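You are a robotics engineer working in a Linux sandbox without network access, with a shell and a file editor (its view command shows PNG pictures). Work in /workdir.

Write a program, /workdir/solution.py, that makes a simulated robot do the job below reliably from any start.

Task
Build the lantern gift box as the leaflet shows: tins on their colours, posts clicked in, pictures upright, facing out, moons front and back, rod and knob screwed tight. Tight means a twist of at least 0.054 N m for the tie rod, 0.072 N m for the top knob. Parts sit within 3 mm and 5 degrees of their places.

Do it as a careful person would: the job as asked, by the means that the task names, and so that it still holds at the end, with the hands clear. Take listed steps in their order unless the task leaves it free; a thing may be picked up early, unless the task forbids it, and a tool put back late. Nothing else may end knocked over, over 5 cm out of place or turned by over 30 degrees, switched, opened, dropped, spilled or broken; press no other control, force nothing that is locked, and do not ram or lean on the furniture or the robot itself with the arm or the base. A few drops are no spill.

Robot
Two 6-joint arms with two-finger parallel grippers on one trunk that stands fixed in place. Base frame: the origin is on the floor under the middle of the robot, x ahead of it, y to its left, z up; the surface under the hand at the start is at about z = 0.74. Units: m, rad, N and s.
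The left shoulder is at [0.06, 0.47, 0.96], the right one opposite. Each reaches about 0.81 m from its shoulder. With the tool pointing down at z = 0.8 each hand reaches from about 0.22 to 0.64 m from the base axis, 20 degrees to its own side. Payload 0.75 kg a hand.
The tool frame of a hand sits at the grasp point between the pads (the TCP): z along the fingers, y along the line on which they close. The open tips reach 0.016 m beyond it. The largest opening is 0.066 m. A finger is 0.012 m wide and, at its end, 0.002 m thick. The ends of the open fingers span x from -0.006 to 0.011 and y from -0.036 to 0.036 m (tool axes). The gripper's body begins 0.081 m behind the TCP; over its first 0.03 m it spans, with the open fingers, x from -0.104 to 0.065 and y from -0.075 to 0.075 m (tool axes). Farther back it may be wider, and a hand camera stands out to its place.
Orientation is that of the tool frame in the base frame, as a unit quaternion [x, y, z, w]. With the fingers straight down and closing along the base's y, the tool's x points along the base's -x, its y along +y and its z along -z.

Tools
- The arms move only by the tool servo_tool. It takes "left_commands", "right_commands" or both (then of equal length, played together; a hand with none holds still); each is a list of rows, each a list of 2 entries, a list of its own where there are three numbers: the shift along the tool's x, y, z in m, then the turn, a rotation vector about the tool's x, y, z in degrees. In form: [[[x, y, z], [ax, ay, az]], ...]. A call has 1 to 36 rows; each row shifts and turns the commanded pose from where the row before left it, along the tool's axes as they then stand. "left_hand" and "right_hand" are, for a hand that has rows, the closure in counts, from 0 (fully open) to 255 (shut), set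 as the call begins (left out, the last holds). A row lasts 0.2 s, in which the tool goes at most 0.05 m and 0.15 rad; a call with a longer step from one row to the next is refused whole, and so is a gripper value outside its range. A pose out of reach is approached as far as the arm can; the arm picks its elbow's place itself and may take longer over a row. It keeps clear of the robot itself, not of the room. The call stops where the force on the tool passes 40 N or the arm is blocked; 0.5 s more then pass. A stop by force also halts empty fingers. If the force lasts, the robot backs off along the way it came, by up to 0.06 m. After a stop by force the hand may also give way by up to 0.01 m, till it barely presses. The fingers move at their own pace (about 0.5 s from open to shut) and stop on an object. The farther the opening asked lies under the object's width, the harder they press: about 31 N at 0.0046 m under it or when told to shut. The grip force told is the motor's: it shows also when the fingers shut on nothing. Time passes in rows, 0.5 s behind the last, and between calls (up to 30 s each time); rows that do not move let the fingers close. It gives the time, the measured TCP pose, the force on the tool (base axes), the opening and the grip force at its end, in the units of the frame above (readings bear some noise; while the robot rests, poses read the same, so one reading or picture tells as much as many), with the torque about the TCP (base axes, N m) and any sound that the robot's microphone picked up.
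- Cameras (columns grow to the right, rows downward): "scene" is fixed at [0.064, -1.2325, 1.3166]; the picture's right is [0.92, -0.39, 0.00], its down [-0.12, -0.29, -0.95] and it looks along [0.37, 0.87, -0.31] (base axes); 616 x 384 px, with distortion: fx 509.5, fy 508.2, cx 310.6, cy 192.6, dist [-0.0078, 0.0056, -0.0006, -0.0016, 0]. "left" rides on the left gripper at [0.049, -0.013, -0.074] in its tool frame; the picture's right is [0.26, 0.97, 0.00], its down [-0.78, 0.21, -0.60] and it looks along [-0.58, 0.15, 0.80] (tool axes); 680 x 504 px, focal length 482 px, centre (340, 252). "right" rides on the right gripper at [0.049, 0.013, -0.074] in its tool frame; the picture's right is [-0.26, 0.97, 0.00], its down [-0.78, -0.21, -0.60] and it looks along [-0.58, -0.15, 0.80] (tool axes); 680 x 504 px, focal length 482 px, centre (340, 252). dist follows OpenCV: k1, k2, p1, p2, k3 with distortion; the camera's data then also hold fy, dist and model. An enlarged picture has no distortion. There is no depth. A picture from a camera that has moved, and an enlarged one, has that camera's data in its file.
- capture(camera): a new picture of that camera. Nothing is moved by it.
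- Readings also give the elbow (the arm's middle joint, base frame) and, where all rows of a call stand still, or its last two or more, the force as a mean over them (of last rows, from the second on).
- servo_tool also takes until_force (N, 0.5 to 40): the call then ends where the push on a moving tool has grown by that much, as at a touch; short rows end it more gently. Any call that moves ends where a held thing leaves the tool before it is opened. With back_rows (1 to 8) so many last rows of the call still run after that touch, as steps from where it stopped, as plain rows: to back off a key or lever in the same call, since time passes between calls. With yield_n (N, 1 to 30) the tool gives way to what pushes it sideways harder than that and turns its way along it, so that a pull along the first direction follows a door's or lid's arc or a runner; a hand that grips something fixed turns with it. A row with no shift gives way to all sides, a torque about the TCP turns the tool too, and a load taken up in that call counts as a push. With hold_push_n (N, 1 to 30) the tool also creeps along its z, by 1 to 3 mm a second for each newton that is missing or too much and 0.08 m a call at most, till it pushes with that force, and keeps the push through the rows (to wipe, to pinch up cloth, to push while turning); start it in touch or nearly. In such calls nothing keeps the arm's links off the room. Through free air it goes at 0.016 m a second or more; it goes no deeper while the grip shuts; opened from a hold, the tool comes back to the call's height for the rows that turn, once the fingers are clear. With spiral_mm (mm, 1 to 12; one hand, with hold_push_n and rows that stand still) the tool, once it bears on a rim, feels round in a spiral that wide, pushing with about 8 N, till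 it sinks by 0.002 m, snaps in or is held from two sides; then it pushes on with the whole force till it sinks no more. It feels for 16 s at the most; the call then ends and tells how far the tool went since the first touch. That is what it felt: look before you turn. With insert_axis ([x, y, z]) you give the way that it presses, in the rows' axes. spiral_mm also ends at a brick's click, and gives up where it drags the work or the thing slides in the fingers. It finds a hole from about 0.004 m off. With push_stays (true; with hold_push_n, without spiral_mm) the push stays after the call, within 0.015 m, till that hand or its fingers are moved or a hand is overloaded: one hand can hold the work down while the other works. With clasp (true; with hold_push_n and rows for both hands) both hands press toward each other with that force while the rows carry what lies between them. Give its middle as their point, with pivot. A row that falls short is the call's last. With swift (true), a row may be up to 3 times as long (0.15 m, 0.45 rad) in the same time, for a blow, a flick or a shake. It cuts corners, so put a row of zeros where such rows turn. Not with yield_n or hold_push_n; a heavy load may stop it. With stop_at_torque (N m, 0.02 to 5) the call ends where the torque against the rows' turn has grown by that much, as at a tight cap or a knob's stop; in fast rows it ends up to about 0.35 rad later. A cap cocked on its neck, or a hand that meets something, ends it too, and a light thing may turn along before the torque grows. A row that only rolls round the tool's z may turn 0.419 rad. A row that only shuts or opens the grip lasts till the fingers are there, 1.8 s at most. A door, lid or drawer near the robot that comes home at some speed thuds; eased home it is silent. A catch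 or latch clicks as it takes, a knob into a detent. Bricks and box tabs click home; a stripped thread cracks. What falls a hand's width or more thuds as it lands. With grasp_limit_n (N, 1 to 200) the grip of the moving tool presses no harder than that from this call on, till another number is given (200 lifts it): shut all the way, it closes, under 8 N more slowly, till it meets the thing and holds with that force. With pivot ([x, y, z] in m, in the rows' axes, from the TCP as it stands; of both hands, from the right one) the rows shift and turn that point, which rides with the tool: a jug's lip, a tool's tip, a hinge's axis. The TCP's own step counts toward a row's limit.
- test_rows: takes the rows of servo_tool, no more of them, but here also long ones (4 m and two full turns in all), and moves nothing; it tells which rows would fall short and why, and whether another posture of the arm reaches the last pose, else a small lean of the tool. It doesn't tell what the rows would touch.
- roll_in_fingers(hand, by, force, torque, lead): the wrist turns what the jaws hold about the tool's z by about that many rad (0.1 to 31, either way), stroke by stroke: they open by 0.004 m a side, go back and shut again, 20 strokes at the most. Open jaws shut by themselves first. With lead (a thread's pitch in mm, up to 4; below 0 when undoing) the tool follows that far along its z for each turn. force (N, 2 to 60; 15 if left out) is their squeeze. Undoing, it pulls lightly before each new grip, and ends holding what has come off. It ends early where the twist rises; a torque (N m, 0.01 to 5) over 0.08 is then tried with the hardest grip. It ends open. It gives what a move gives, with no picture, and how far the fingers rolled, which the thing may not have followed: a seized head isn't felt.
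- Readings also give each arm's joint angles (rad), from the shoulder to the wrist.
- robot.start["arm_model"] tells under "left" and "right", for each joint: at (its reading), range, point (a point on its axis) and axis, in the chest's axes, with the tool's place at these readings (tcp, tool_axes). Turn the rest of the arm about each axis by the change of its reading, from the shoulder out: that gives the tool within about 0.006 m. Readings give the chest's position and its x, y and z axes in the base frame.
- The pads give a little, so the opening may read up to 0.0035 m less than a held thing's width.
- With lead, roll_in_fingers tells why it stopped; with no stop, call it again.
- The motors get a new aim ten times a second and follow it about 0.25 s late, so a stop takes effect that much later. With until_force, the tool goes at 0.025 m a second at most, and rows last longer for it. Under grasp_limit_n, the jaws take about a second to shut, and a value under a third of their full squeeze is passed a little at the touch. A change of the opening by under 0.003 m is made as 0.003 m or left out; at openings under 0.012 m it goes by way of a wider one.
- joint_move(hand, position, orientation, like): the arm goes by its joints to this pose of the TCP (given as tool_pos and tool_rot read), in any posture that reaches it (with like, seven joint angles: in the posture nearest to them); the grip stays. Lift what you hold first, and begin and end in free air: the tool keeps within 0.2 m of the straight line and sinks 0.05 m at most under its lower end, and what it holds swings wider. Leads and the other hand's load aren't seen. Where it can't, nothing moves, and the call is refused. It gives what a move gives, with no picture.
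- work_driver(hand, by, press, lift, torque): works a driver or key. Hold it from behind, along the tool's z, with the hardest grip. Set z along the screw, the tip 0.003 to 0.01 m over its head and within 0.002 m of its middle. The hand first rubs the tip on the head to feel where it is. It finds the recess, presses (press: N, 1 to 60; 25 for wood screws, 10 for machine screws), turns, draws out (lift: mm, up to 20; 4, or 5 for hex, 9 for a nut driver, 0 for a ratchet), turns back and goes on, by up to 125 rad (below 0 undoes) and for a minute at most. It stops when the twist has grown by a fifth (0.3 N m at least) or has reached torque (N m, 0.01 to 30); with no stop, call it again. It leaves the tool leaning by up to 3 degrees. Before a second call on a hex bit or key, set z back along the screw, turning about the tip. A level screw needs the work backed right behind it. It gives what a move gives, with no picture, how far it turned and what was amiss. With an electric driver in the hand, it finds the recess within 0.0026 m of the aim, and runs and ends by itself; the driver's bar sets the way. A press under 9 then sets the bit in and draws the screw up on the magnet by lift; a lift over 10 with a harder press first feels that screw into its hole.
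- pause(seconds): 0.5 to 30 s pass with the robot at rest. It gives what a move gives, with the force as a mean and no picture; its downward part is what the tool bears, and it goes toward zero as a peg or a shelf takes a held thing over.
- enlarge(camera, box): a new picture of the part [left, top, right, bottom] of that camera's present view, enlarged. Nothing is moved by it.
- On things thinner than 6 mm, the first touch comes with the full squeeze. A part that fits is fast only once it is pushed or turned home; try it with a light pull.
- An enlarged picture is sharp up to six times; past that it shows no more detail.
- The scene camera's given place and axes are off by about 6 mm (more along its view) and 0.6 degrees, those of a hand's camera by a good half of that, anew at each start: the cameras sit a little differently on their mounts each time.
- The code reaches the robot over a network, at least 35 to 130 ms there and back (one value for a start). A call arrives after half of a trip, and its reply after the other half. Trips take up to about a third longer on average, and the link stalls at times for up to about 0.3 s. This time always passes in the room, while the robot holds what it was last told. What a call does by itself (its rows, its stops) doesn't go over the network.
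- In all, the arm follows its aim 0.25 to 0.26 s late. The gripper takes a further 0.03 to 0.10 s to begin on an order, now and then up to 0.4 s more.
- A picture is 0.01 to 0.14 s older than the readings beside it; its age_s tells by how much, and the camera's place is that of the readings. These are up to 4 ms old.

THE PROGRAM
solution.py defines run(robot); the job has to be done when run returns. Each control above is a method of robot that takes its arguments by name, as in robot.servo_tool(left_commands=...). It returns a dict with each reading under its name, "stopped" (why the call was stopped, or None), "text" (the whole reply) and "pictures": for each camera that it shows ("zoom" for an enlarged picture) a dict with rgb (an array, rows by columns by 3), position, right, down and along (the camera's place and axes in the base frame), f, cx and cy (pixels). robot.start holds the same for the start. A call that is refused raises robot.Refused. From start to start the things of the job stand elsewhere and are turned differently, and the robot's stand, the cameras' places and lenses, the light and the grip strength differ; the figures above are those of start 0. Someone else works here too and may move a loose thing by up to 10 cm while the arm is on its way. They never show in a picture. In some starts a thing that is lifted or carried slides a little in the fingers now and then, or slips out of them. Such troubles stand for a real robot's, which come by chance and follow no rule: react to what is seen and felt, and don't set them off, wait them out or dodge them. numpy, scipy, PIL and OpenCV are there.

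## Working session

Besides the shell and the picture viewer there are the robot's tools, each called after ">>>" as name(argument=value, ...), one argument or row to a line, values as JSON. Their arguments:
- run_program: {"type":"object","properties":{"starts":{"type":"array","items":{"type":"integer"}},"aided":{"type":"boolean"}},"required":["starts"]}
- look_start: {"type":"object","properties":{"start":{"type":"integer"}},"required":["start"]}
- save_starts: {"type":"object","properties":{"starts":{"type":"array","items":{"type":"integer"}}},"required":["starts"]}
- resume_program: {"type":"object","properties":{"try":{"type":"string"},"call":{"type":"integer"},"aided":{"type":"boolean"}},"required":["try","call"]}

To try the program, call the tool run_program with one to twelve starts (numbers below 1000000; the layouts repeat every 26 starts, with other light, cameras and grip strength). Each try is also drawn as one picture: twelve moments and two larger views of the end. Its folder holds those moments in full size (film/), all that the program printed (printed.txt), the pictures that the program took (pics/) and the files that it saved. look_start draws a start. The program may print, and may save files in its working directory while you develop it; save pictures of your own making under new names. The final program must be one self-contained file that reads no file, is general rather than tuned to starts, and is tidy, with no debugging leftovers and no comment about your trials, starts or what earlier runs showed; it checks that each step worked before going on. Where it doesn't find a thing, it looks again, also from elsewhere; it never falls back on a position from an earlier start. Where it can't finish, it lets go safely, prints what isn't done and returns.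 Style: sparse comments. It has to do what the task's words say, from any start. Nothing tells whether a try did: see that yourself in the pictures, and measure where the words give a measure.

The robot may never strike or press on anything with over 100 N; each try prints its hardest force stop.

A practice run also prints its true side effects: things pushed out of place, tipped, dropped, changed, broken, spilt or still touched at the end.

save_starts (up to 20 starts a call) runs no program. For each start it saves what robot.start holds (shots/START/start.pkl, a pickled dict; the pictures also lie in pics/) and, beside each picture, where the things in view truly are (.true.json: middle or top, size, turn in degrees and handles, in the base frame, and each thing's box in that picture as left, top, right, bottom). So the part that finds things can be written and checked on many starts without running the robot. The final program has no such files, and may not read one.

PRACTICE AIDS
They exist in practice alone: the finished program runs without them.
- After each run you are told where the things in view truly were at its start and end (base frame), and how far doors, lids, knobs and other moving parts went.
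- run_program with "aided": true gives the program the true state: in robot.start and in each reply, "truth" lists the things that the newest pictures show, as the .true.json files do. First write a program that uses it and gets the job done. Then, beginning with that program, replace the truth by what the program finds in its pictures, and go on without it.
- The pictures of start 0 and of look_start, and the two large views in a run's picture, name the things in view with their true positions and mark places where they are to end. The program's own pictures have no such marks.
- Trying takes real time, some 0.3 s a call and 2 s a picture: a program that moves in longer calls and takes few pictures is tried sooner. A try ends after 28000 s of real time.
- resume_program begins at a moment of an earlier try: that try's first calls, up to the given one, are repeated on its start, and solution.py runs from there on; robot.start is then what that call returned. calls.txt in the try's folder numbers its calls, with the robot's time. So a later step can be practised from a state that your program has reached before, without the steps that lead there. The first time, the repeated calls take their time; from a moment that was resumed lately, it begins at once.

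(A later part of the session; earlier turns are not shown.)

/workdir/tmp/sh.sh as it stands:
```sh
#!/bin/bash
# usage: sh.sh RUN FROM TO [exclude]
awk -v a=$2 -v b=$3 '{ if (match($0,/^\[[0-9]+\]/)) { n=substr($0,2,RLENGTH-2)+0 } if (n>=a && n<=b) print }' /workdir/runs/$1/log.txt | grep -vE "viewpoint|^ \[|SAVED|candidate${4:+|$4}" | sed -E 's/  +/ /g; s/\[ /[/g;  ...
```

```bash
cd /workdir && tmp/sh.sh 050_start74 335 387 | head -40; echo; tmp/sh.sh 050_start71 745 760; echo; tmp/sh.sh 050_start57 590 640
```

```text
[336] settle 3 [0.51 0.46 -0.8 ] [0.09 -0.15 -0.15]
[337] gripped 10.9 [-0.11 -0.08 -0.26 0.02 -0.04 -0. ]
[342] watch rod [(93, 0.89), (136, 0.78), (731, 0.75), (286, 0.84)] [4.6, 4.5, 4.5, 4.4, 2.9, 2.7] [-1.39 -0.1 1.61 -0.3 0.51 -0. ] [0.37 1.07 0.1 0.08 0.01 -0.69]
[346] settle 3 [0.54 -0.47 -0.04] [-0.02 0.09 -0.13]
[348] watch rod [(127, 0.93), (126, 0.72), (719, 0.74), (173, 0.62)] [3.7, 3.1, 2.5, 3.7, 3.6, 2.9] [-0.01 0. -0.2 0.05 0.09 -0. ] [-0.15 -0.14 0.09 -0. 0.07 -0. ]
[352] settle 3 [0.27 -1.93 -0.3 ] [-0.26 -0.08 -0.01]
[353] push [0. 0. -0.5 0. 0. 0. ] [0. 0. -2.] -> [0.22 -0.78 -3.3 -0.22 -0.13 -0.01] [2.8 -5.4 4.3]
[354] push [0. 0. -2.5 0. 0. 0. ] [0. 0. -5.] -> [0.48 -1.04 -3.05 -0.26 -0.29 -0.03] [0.3 1.4 5. ]
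[356] watch rod [(105, 0.85), (115, 0.75), (707, 0.74), (149, 0.62)] [2.9, 2.9, 2.7, 2.7, 3.1, 3.3] [0.58 -0.14 -15.43 0.05 -0.09 -0. ] [-0.41 -0.54 0.2 -0.03 0.02 0. ]
[356] RETRY the rod has slid in the fingers ['place_rod:2055', 'seek:1996', 'mind:1838']
[359] spot [0.29 0.28 0.74] -150.0
[360] RETRY no free way for the left arm ['place_rod:2049', 'hold:1828', 'regrip:1846', 'travel:1186']
[362] spot [0.29 0.28 0.74] -150.0
[362] RETRY no free way for the left arm ['place_rod:2049', 'hold:1828', 'regrip:1846', 'travel:1186']
[364] spot [0.29 0.28 0.74] -150.0
[364] RETRY no free way for the left arm ['place_rod:2049', 'hold:1828', 'regrip:1846', 'travel:1186']
[366] spot [0.29 0.28 0.74] -150.0
[366] RETRY no free way for the left arm ['place_rod:2049', 'hold:1828', 'regrip:1846', 'travel:1186']
[368] spot [0.29 0.28 0.74] -150.0
[368] RETRY no free way for the left arm ['place_rod:2049', 'hold:1828', 'regrip:1846', 'travel:1186']
[370] spot [0.29 0.28 0.74] -150.0
[370] RETRY no free way for the left arm ['place_rod:2049', 'hold:1828', 'regrip:1846', 'travel:1186']
[372] spot [0.29 0.28 0.74] -150.0
[372] RETRY no free way for the left arm ['place_rod:2049', 'hold:1828', 'regrip:1846', 'travel:1186']
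[378] settle 3 [-1.42 -0.69 -1.03] [0.06 0.41 -0.22]
[387] END real 582 [274. 52.] cpu 112

[745] knob 68 0.35 [0.48 -0.29 0.76] [0.92 -0.4 0.04] [68, 62, 62, 61, 59, 57, 55, 53, 51, 49, 43, 41, 40]
[749] knob 164 0.82 [0.47 -0.29 0.76] [-0.62 -0.78 0.01] [164, 64, 62, 61, 59, 52, 49, 49, 45, 44, 42, 38, 36]
[749] choose knob (35, 7.0, 21) pick z [0.38 0.47 -0.8 ] at [-7.09 0. 25.54]
[752] confirm knob (127, 0.91) [1.72 0.16 0.73 -0.1 -0.04 -0. ]
[754] settle 2 [0.17 -0.96 -0.16] [0.12 0.06 -0.28]
[757] settle 2 [0.72 0.32 -0.51] [-0.22 0.18 -0.06]
[758] gripped 26.7 [0.83 1.73 -0.05 -0.14 0.44 -0.03]
[760] RETRY the right arm can't reach there ['place_knob:2205', 'stand_knob:2189', 'move:955', 'line:951', 'solve:861']

[590] watch panel [(575, 0.86), (112, 0.61), (611, 0.84), (86, 0.72)] [4.6, 4.3, 2.0, 4.2, 1.9, 2.0] [0.41 -0.03 -0.2 0.02 -0. -0.08] [0.24 -0.32 -0.29 -0.14 0.04 0.13]
[594] settle 3 [1.29 -1.72 -3.67] [0.08 -0.09 -0.58]
[595] push [-2. 0. -2. 0. 3. 0.] [0. 0. -2.] -> [0.17 0.11 -5.89 -0.32 2.42 -0.1 ] [1.3 -5.4 2.6]
[596] push [0.5 0. -7. 0. 3. 0. ] [1.2 0. -1.5] -> [0.47 0.34 -7.83 0.07 2.41 0.37] [5.4 -15.5 3.5]
[597] push [0.5 0. -9. 0. 0.5 0. ] [1. 0. -2.] -> [1.09 -0.99 -10. 0.16 -0.42 0.62] [-0.1 11.2 -2.1]
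[599] watch panel [(498, 0.82), (117, 0.64), (580, 0.83), (182, 0.76)] [4.3, 4.0, 1.0, 4.0, 1.4, 2.4] [-0.17 -0.02 0.37 -0.59 0.17 0.16] [-0.14 0.72 0.01 -0.03 0.02 -0.08]
[599] seen [0.81 0.54 -9.78 0.85 -0.25 0.5 ]
[600] push [0. 0. -18. 0. 0. 0.] [0. 0. -1.5] -> [0.28 0.8 -13.67 0.49 -0.37 0.26] [1. -9.9 3. ]
[601] slide [-0.37 -0.57 -36.59 0.05 -0.05 -0.1 ] [0.8 -3.2 2.3]
[602] slide [0.53 -0.16 -52.9 0.19 -0.08 -0.18] [0.2 -2.5 3.1]
[603] slide [0. -0.88 -76.18 -0.17 0.14 0.2 ] [-1. 4.4 0.1]
[604] slide [-0.68 -0.24 -96.15 -0. -0.01 -0.16] [0. -3.7 2.8]
[605] slide [-0.59 -0.12 -109.51 0.19 0.19 0.15] [0.6 -3.7 3.1]
[606] slide [0.32 0.27 -126.46 -0.11 0.06 0.3 ] [0.3 -1.9 2.9]
[608] watch panel [(116, 0.38), (94, 0.83), (395, 0.72), (253, 0.82)] [2.5, 2.2, 2.2, 2.7, 2.5, 2.5] [-7.38 0.45 5.85 -0.17 -0.18 0.15] [-0.23 -0.19 -0. -0.13 0.07 -0.07]
[608] seen [9.76 1.26 -125.71 0.02 -0.07 0.4 ]
[608] RETRY a panel sticks in its grooves ['place_panel:2125', 'slot_panel:2099']
[611] side [0.28 -0.06 0.77] [0. 15. 112.] [0. -0.57 -0.82]
[615] watch panel [(616, 0.87), (118, 0.64), (584, 0.82), (66, 0.69)] [2.3, 4.6, 2.6, 4.6, 2.7, 2.0] [7.33 -0.44 -6.46 0.73 0.21 -0.27] [0.14 -0.42 0.19 -0.08 0.02 0.09]
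[618] settle 2 [-0.81 0.42 -0.53] [-0.04 0.22 0.17]
[619] push [-2. 0. -2. 0. 3. 0.] [0. 0. -2.] -> [-0.96 -1.1 -5.71 -0.36 2.69 0.1 ] [0.8 -4.6 3.6]
[620] push [0.5 0. -7. 0. 3. 0. ] [1.2 0. -1.5] -> [0.35 -1.6 -9.28 -0.14 2.47 0.12] [5.4 -11.1 1.9]
[621] push [0.5 0. -9. 0. 0.5 0. ] [1. 0. -2.] -> [1.48 -2.25 -10.61 0.03 -0.42 0.39] [-0.7 12. -3.6]
[623] watch panel [(540, 0.87), (117, 0.66), (512, 0.81), (200, 0.78)] [4.9, 4.5, 2.3, 4.5, 2.3, 1.6] [-1.48 -0.08 -3.12 -0.77 0.39 0.07] [0.4 1.02 0.17 -0.01 0.04 -0.07]
[623] seen [0.56 -0.27 -14.41 0.78 -0.01 0.1 ]
[624] push [0. 0. -18. 0. 0. 0.] [0. 0. -1.5] -> [0.92 -0.32 -14.47 0.47 -0.18 0.29] [1.2 -7.8 2. ]
[625] slide [1.1 -0.42 -35.82 0.05 -0.27 -0.22] [-0.3 -6.8 2.2]
[626] slide [-0.24 0.42 -53.62 0.28 0.26 0.15] [1.6 -4.7 2.9]
[627] slide [0.54 -0.98 -74.56 -0.05 -0.01 -0.14] [-1.7 9.8 -1.7]
[628] slide [-0.2 0.53 -91.34 0.24 -0.05 0.2 ] [0.1 -2. 3.8]
[629] slide [-0.53 0.02 -113.85 -0.16 0.06 -0.11] [0. -4. 2.8]
[630] slide [-0.04 -0.38 -126.41 -0.28 0.09 -0.07] [0.3 -3.1 3.4]
[632] watch panel [(145, 0.4), (52, 0.64), (391, 0.72), (255, 0.82)] [1.7, 1.4, 1.3, 1.6, -0.2, -0.3] [-0.11 0.19 0.5 -0.31 0.13 0.15] [-0.22 -0.55 -0.02 -0.13 0.05 -0.01]
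[632] seen [-0.18 0.04 -126.28 -0.06 0.22 -0.11]
[636] seated panel (177, 0.42) [-0.22 -0.1 0.65 0.04 0.06 -0.09] [0.93 -0.85 -0.34 0.01 0.02 0.1 ]
[636] STEP 15 panel 3
[636] hold left [-74.2 68. 34.46] [0.17 0. -0.98]
[640] confirm rack (260, 1.0) [0.95 0.29 0.02 0.04 0.22 -0.23]
```

```bash
cd /workdir; ls; wc -l src/*.py; cat src/e_cell.py
```

```text
build.py
dev
pics
runs
shots
solution.py
src
start0
tmp
   122 src/a_geom.py
   461 src/b_vision.py
   140 src/c_parts.py
   345 src/d_arm.py
   269 src/e_cell.py
   271 src/f_find.py
   599 src/g_job.py
    83 src/h_run.py
  2290 total
# ---------------------------------------------------------------- moving about and looking

class Cell:
    """Both arms and the things around them."""

    def __init__(self, robot):
        self.left, self.right = self.arms = Arm(robot, "left"), Arm(robot, "right")
        self.left.mate, self.right.mate = self.right, self.left
        self.calibration = Calibration(self.arms)
        self.room = Body("room", room_shape())
        self.things = []
        self.dice, self.stray = np.random.default_rng(0), 0.0

    @property
    def scene(self):
        return [self.room] + self.things + self.left.bodies + self.right.bodies

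    def gap(self, arm, q, ignore=(), opening=None, limit=0.03, load=True, ghosts=()):
        """How near the arm, at these joint angles, and its load come to anything else."""
        T, points, axes = arm.chain.walk(q)
        hand = arm.hand.shape if opening is None else hand_shape(round(opening / MM))
        clouds = [apply(T, hand.skin), apply(T @ arm.camera.T, arm.camera.shape.skin)]
        if load and arm.load is not None:
            clouds.append(apply(T @ arm.load.T, arm.load.shape.skin))
        clouds += [apply(pose, link.shape.skin[::3]) for pose, link in zip(arm.link_poses(points, axes), arm.links)]
        others = [b for b in [*self.things, self.room, *arm.mate.bodies, *ghosts] if b is not arm.load and b not in ignore]
        poses = [b.pose for b in others]
        middles = np.array([apply(pose, b.shape.ball[0]) for b, pose in zip(others, poses)])
        radii = np.array([b.shape.ball[1] for b in others])
        for P in clouds:
            lo, hi = P.min(0), P.max(0)
            limit = min(limit, lo[2] - TABLE)
            apart = np.linalg.norm(np.maximum(0, np.maximum(lo - middles, middles - hi)), axis=1) - radii
            for i in np.flatnonzero(apart < limit + 0.02):
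                more = 0.015 if others[i] in arm.mate.bodies or others[i] in ghosts else 0.0
                limit = others[i].shape.gap(apply(inv(poses[i]), P), limit + more) - more
        return limit

    def route(self, arm, goal, margin=0.022):
        """A joint path to the goal that keeps clear of everything."""
        start = arm.q
        ends = [(arm.chain.pose(q)[:3, 3], self.gap(arm, q)) for q in (start, goal)]
        if min(self.gap(arm, goal, self.things), 0.01) < min(self.gap(arm, goal, self.things + arm.mate.bodies), 0.01):
            return None

        def leg(a, b):
            n = int(np.abs((b - a) * [0.6, 0.6, 0.5, 0.3, 0.3, 0.14]).sum() / 0.03) + 1
            return [a + (b - a) * (k + 1) / n for k in range(n)]

        @functools.lru_cache(None)
        def free(a, b):
            path = leg(np.array(a), np.array(b))
            for q in path[1::2] + path[::2]:
                p = arm.chain.pose(q)[:3, 3]
                need = min([margin] + [gap - 0.3 * abs(gap) - 0.001 + 0.15 * norm(p - end) for end, gap in ends])
                if self.gap(arm, q, limit=margin + 1e-6) < need:
                    return False
            return True

        def raised(q, height, aside=(0, 0, 0)):
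            T = shifted(arm.chain.pose(q), EZ * height + aside)
            inward = unit((arm.chain.shoulder - T[:3, 3]) * [1, 1, 0])
            upright = frame(T[:3, 3], swing(T[:3, 2], -EZ) @ T[:3, :3])
            for back, righted in itertools.product(np.arange(0, 0.2, 0.01), (0, 0.5, 1) if arm.chain.stretch(T) < 0.9 else (0,)):
                found = arm.chain.solve(shifted(blend(T, upright, righted), inward * back), q[5])
                if found is not None:
                    return found
            return q

        def ways():
            yield []
            heights = (0, 0.05, 0.1, 0.16, 0.23)
            for a, b in sorted(itertools.product(heights, heights), key=sum)[1:]:
                yield [raised(q, h) for q, h in ((start, a), (goal, b)) if h]
            for n in range(240):
                (a, b, c), asides = self.dice.choice(heights, 3), self.dice.normal(0, 0.09, (3, 3)) * [1, 1, 0]
                middle = raised(start + self.dice.uniform() * (goal - start), c, asides[2])
                yield [raised(start, a, asides[0] * a * n / 30), middle, raised(goal, b, asides[1] * b * n / 30)]

        for vias in ways():
            stops = [start] + vias + [goal]
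            if all(free(tuple(a), tuple(b)) for a, b in zip(stops, stops[1:])):
                return list(zip(stops, stops[1:]))
        return None

    def back_off(self, arm):
        """Lifts the hand, and what it holds, straight up till it is clear."""
        path = [arm.q]
        while len(path) < 22 and self.gap(arm, path[-1], arm.mate.bodies) < 0.011:
            q = arm.chain.solve(shifted(arm.pose, EZ * 0.01 * len(path)), arm.q[5], 0.99)
            if q is None:
                break
            path.append(q)
        if len(path) > 1:
            arm.follow(path[1:], still=2)

    def rest(self, arm):
        goal = arm.solve(frame((0.3, 0.4 * arm.sign, 1.08), aim(-0.2 * arm.sign)), np.zeros(6))
        if np.abs(goal - arm.q).max() > 0.08:
            self.travel(arm, goal, 0, False)

    def travel(self, arm, goal, still=3, make_way=True):
        if goal is arm.q:
            return
        legs, path = self.route(arm, goal), []
        if legs is None and make_way:
            self.rest(arm.mate)
            legs = self.route(arm, goal)
        if legs is None:
            raise Trouble(f"no free way for the {arm.side} arm")
        for a, b in legs:
            poses = [arm.chain.pose(a + (b - a) * s) for s in np.linspace(0, 1, 7)]
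            n = int(6 * max(np.linalg.norm(untwist(inv(A) @ B).reshape(2, 3) / [[0.04], [0.125]], axis=1).max()
                            for A, B in zip(poses, poses[1:]))) + 1
            path += [a + (b - a) * (k + 1) / n for k in range(n)] + [b]
        if arm.follow(path, still=still):
            raise Trouble(f"the {arm.side} arm met something on its way")

    def viewpoint(self, arm, points, azimuths, distances=(0.27,), tilts=(10, 0, 25, 40), hidden=(), ghosts=(), stay=False):
        """Joint angles from which the arm's camera sees most of the points, for the first azimuths that serve."""
        points = np.reshape(points, (-1, 3))
        hand = Body("hand", arm.hand.shape)
        lens = View({"rgb": np.zeros((504, 680, 3), np.uint8), "f": 482.0, "cx": 340.0, "cy": 252.0}, Body("lens", None, arm.camera.T, hand))
        blockers = [b for b in [hand, self.room, *self.things, *arm.mate.bodies] if b not in hidden and b is not arm.load]
        options = [(0.0, arm.q)] if stay and norm(arm.camera.place - points.mean(0)) < max(distances) else []
        for (i, azimuth), (j, distance), (k, tilt) in itertools.product(*map(enumerate, (azimuths, distances, tilts))):
            R = aim((azimuth + self.stray) * DEG, tilt * DEG)
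            q = arm.chain.solve(frame(points.mean(0) - R @ apply(arm.camera.T, EZ * distance), R), 0.0, 0.97)
            if q is not None:
                options.append((0.05 + 0.15 * i / len(azimuths) + 0.04 * j + 0.01 * k, q))
        best = (-np.inf, None)
        for cost, q in sorted(options, key=lambda o: o[0]):
            if 1 - cost > best[0]:
                hand.T = arm.chain.pose(q)
                score = (lens.clear(points, blockers, margin=0.002) & lens.inside(lens.project(points), 35)).mean() - cost
                if score > best[0] and self.gap(arm, q, ghosts=ghosts) >= 0.022:
                    best = (score, q)
        if best[1] is None:
            raise NoView(f"the {arm.side} hand finds no place to look from")
        note("   viewpoint", round(best[0], 2), best[1] is arm.q, (arm.chain.pose(best[1]) @ arm.camera.T)[:3, 2:].T)  #dbg
        return best[1]

    def candidates(self, views, body, scene, stances, region, step, count=3):
        """The poses within a region where the pictures' colours suit the body, and what stands in it, best."""
        parts = [part for part in self.family(body) if part is not body] + [body]
        marks = [(colour, apply(inv(body.pose) @ part.pose, P), weight) for part in parts for colour, P, weight in part.shape.marks]
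        if not marks:
            return
        (x0, x1), (y0, y1) = region
        places = np.array(list(itertools.product(np.arange(x0, x1, step), np.arange(y0, y1, step), [0.0])))
        others = [other for other in scene if other not in parts]
        score = sum(view.scan(marks, others, stances, places, TABLE + 0.03) for view in views) / len(views)
        for other in others:
            if other in self.things:
                score[:, other.shape.distances(apply(inv(other.pose), places + EZ * (TABLE + 0.02))) < 0.4 * body.shape.ball[1]] = -1
        for _ in range(count):
            k, i = np.unravel_index(score.argmax(), score.shape)
            note("   candidate", body.name, round(score[k, i], 2), places[i] + stances[k][:3, 3], round(yaw_of(stances[k]) / DEG))  #dbg
            if score[k, i] < 0.15:
                return
            yield shifted(stances[k], places[i])
            score[:, np.linalg.norm(places - places[i], axis=1) < 3 * step] = -1

    def align(self, view, body, targets, scene, reach):
        """Turns a body about the camera so that the targets' edges lie roughly on the picture's."""
        rolls = np.arange(-6, 7, 1.5) * DEG if reach > 45 else (0.0,)
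        shift, roll = view.slide(targets, scene, reach, rolls)
        turn = rot(np.array([-shift[1], shift[0], 0]) / view.f) @ rot(EZ * roll)
        camera = view.camera.pose
        body.T = rigid(body.T @ inv(body.pose) @ camera @ frame(R=turn) @ inv(camera) @ body.pose)

    def sight(self, arm, view, body, targets, reach=15, least=0.5, hidden=()):
        """Measures a landmark from the camera and hands that to the calibration."""
        before, scene = body.T.copy(), [other for other in self.scene if other not in hidden]
        self.align(view, body, targets, scene, reach)
        loose = Loose(body, 20, 5, inv(body.pose) @ arm.camera.pose)
        fit = Fit([view], targets, [loose], scene, (12, 8, 5, 3, 2))
        hits, share = fit.support()
        good = hits > 60 and share > least
        note("   sight", arm.side, body.name, hits, round(share, 2), untwist(inv(before) @ body.T) / spread(1, 1))  #dbg
        snap(view, targets, scene, "sight")  #dbg
        moved = norm(body.place - before[:3, 3]) > (np.inf, 0.03, 0.008)[min(self.calibration.count(arm, body), 2)]
        if good and not moved:
            self.calibration.add(arm, body, fit.covariance(body))
        body.T = before
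        if good and moved:
            raise Missing(body)
        return good

    def measure_mount(self, arm, views):
        """Finds the camera's place on the hand from where the open fingers show."""
        before, starts = arm.camera.T, []
        for depth in np.arange(-0.012, 0.013, 0.004):
            arm.camera.T = arm.mount @ frame(EZ * depth)
            shift = np.median([view.slide([arm.hand], [], 60)[0] for view in views], 0)
            starts.append(arm.camera.T @ frame(np.r_[-shift / views[0].f * (0.1 - depth), 0]))
        loose = Loose(arm.camera, (3.5, 3.5, 5), 0.35)
        fit = best_fit(views, [arm.hand], [loose], [], starts, (8, 5, 3, 2, 1.5), 3)
        note("   mount", arm.side, untwist(inv(arm.mount) @ arm.camera.T) / spread(1, 1), fit.support(), fit.fits)  #dbg
        if fit.support()[1] > 0.8:
            self.calibration.mounts[arm] = arm.camera.T.copy(), fit.covariance(arm.camera) + np.diag(spread(0.3, 0.1) ** 2)
        else:
            arm.camera.T = before

    def look(self, arm, points, azimuths, distances, tilts=(10, 0, 25, 40), hidden=(), keep=False):
        self.travel(arm, self.viewpoint(arm, points, azimuths, distances, tilts, hidden), still=4)
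        return arm.capture(keep)

    def choose(self, arm, part, options, opening, lift, release=None, good=0.007):
        """Of the options (cost, tool pose on the part, place for the part), the cheapest that the arm reaches with room to spare."""
        known = {}

        def check(T, height, opening, ignore=()):
            key = T.tobytes()
            if key not in known:
                poses = [arm.chain.solve(shifted(T, EZ * h), 0.0, 0.98) for h in (0, height)]
                known[key] = None
                if all(q is not None for q in poses):
                    strain = 8 * abs(poses[0][3]) + 5 * abs(poses[0][5]) + 500 * max(0, arm.chain.stretch(shifted(T, EZ * height)) - 0.95)
                    known[key] = strain, functools.cache(lambda: min(self.gap(arm, q, [*ignore, *arm.mate.bodies], opening, good, load=False)
                                                                     for q in (poses[0], (3 * poses[0] + poses[1]) / 4)))
            return known[key]

        ranked = []
        for cost, G, place in options:
            pick = check(part.pose @ G, lift[0], opening)
            put = pick and (place is None and (0.0, lambda: good) or check(place @ G, lift[1], release or opening, (part,)))
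            if put:
                ranked.append((cost + pick[0] + put[0], pick[1], put[1], G, place))
        best = (np.inf, None)
        for cost, pick, put, G, place in sorted(ranked, key=lambda o: o[0]):
            if cost >= best[0]:
                break
            if cost + 10000 * (good - pick()) < best[0]:
                room = min(pick(), put())
                if room > 0.001 and cost + 10000 * (good - room) < best[0]:
                    best = (cost + 10000 * (good - room), (G, place))
                    chosen = (round(cost), round(room / MM, 1), len(ranked))  #dbg
        if best[1] is None:
            raise Trouble(f"no way to take the {part.name}")
        note("   choose", part.name, chosen, "pick z", (part.pose @ best[1][0])[:3, 2], "at", best[1][0][:3, 3] / MM)  #dbg
        return best[1]

    def family(self, body, but=()):
        return [other for other in self.things if other.rides_on(body) and other.name not in but]

    def watch(self, arm, part):
        """Fits a held part and the box to both hands' pictures, also on the guess that either has slid; gives how well the part fits."""
        views, base, scene = [arm.mate.capture(), arm.capture()], self.base, self.scene
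        self.calibration.forget(base)
        base.T = level(*base.place, yaw_of(base.T))
        box, before = self.family(base, ("tin", "panel")), (part.T, base.T)
        in_hand = Loose(part, (4, 0.8, 4), (1.2, 4, 0.8), inv(part.T) @ frame(EZ * 0.008))
        on_table = [Loose(base, (3, 3, 1), (0.2, 0.2, 2)), Loose(arm.mate.hand, 1, 0.2)]
        best_fit(views, box, on_table, scene, [base.T] + on_table[0].guesses(views, box, scene, (14, 14, 0), (0, 0, 7), 7))
        starts = [part.T] + in_hand.guesses(views, [part], scene, (7, 0, 7), (0, 6, 0), 6, 2)
        part.T = shifted(part.T, arm.pose[2, :3] * -0.008)
        starts += in_hand.guesses(views, [part], scene, (16, 0, 16), (0, 20, 0), 10, 3)
        best_fit(views, [part], [in_hand], scene, starts)
        fit = Fit(views, [part] + box, [in_hand] + on_table, scene, (5, 3, 2))
        hits, share = fit.support(box)
        self.stats = [fit.support([part], v) for v in views], fit.support([part]), fit.support(box), best_fit.fits  #dbg
        note("   watch", part.name, [(h, round(s, 2)) for b in ([part], box) for v in views for h, s in [fit.support(b, v)]], best_fit.fits, untwist(before[0] @ inv(part.T)) / spread(1, 1), untwist(inv(before[1]) @ self.base.T) / spread(1, 1))  #dbg
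        for view in views: snap(view, [part] + box, self.scene, "watch")  #dbg
        arm.mate.update()
        if share < 0.3:
            part.T, base.T = before
            raise Missing(base)
        return fit.support([part])[1]
```

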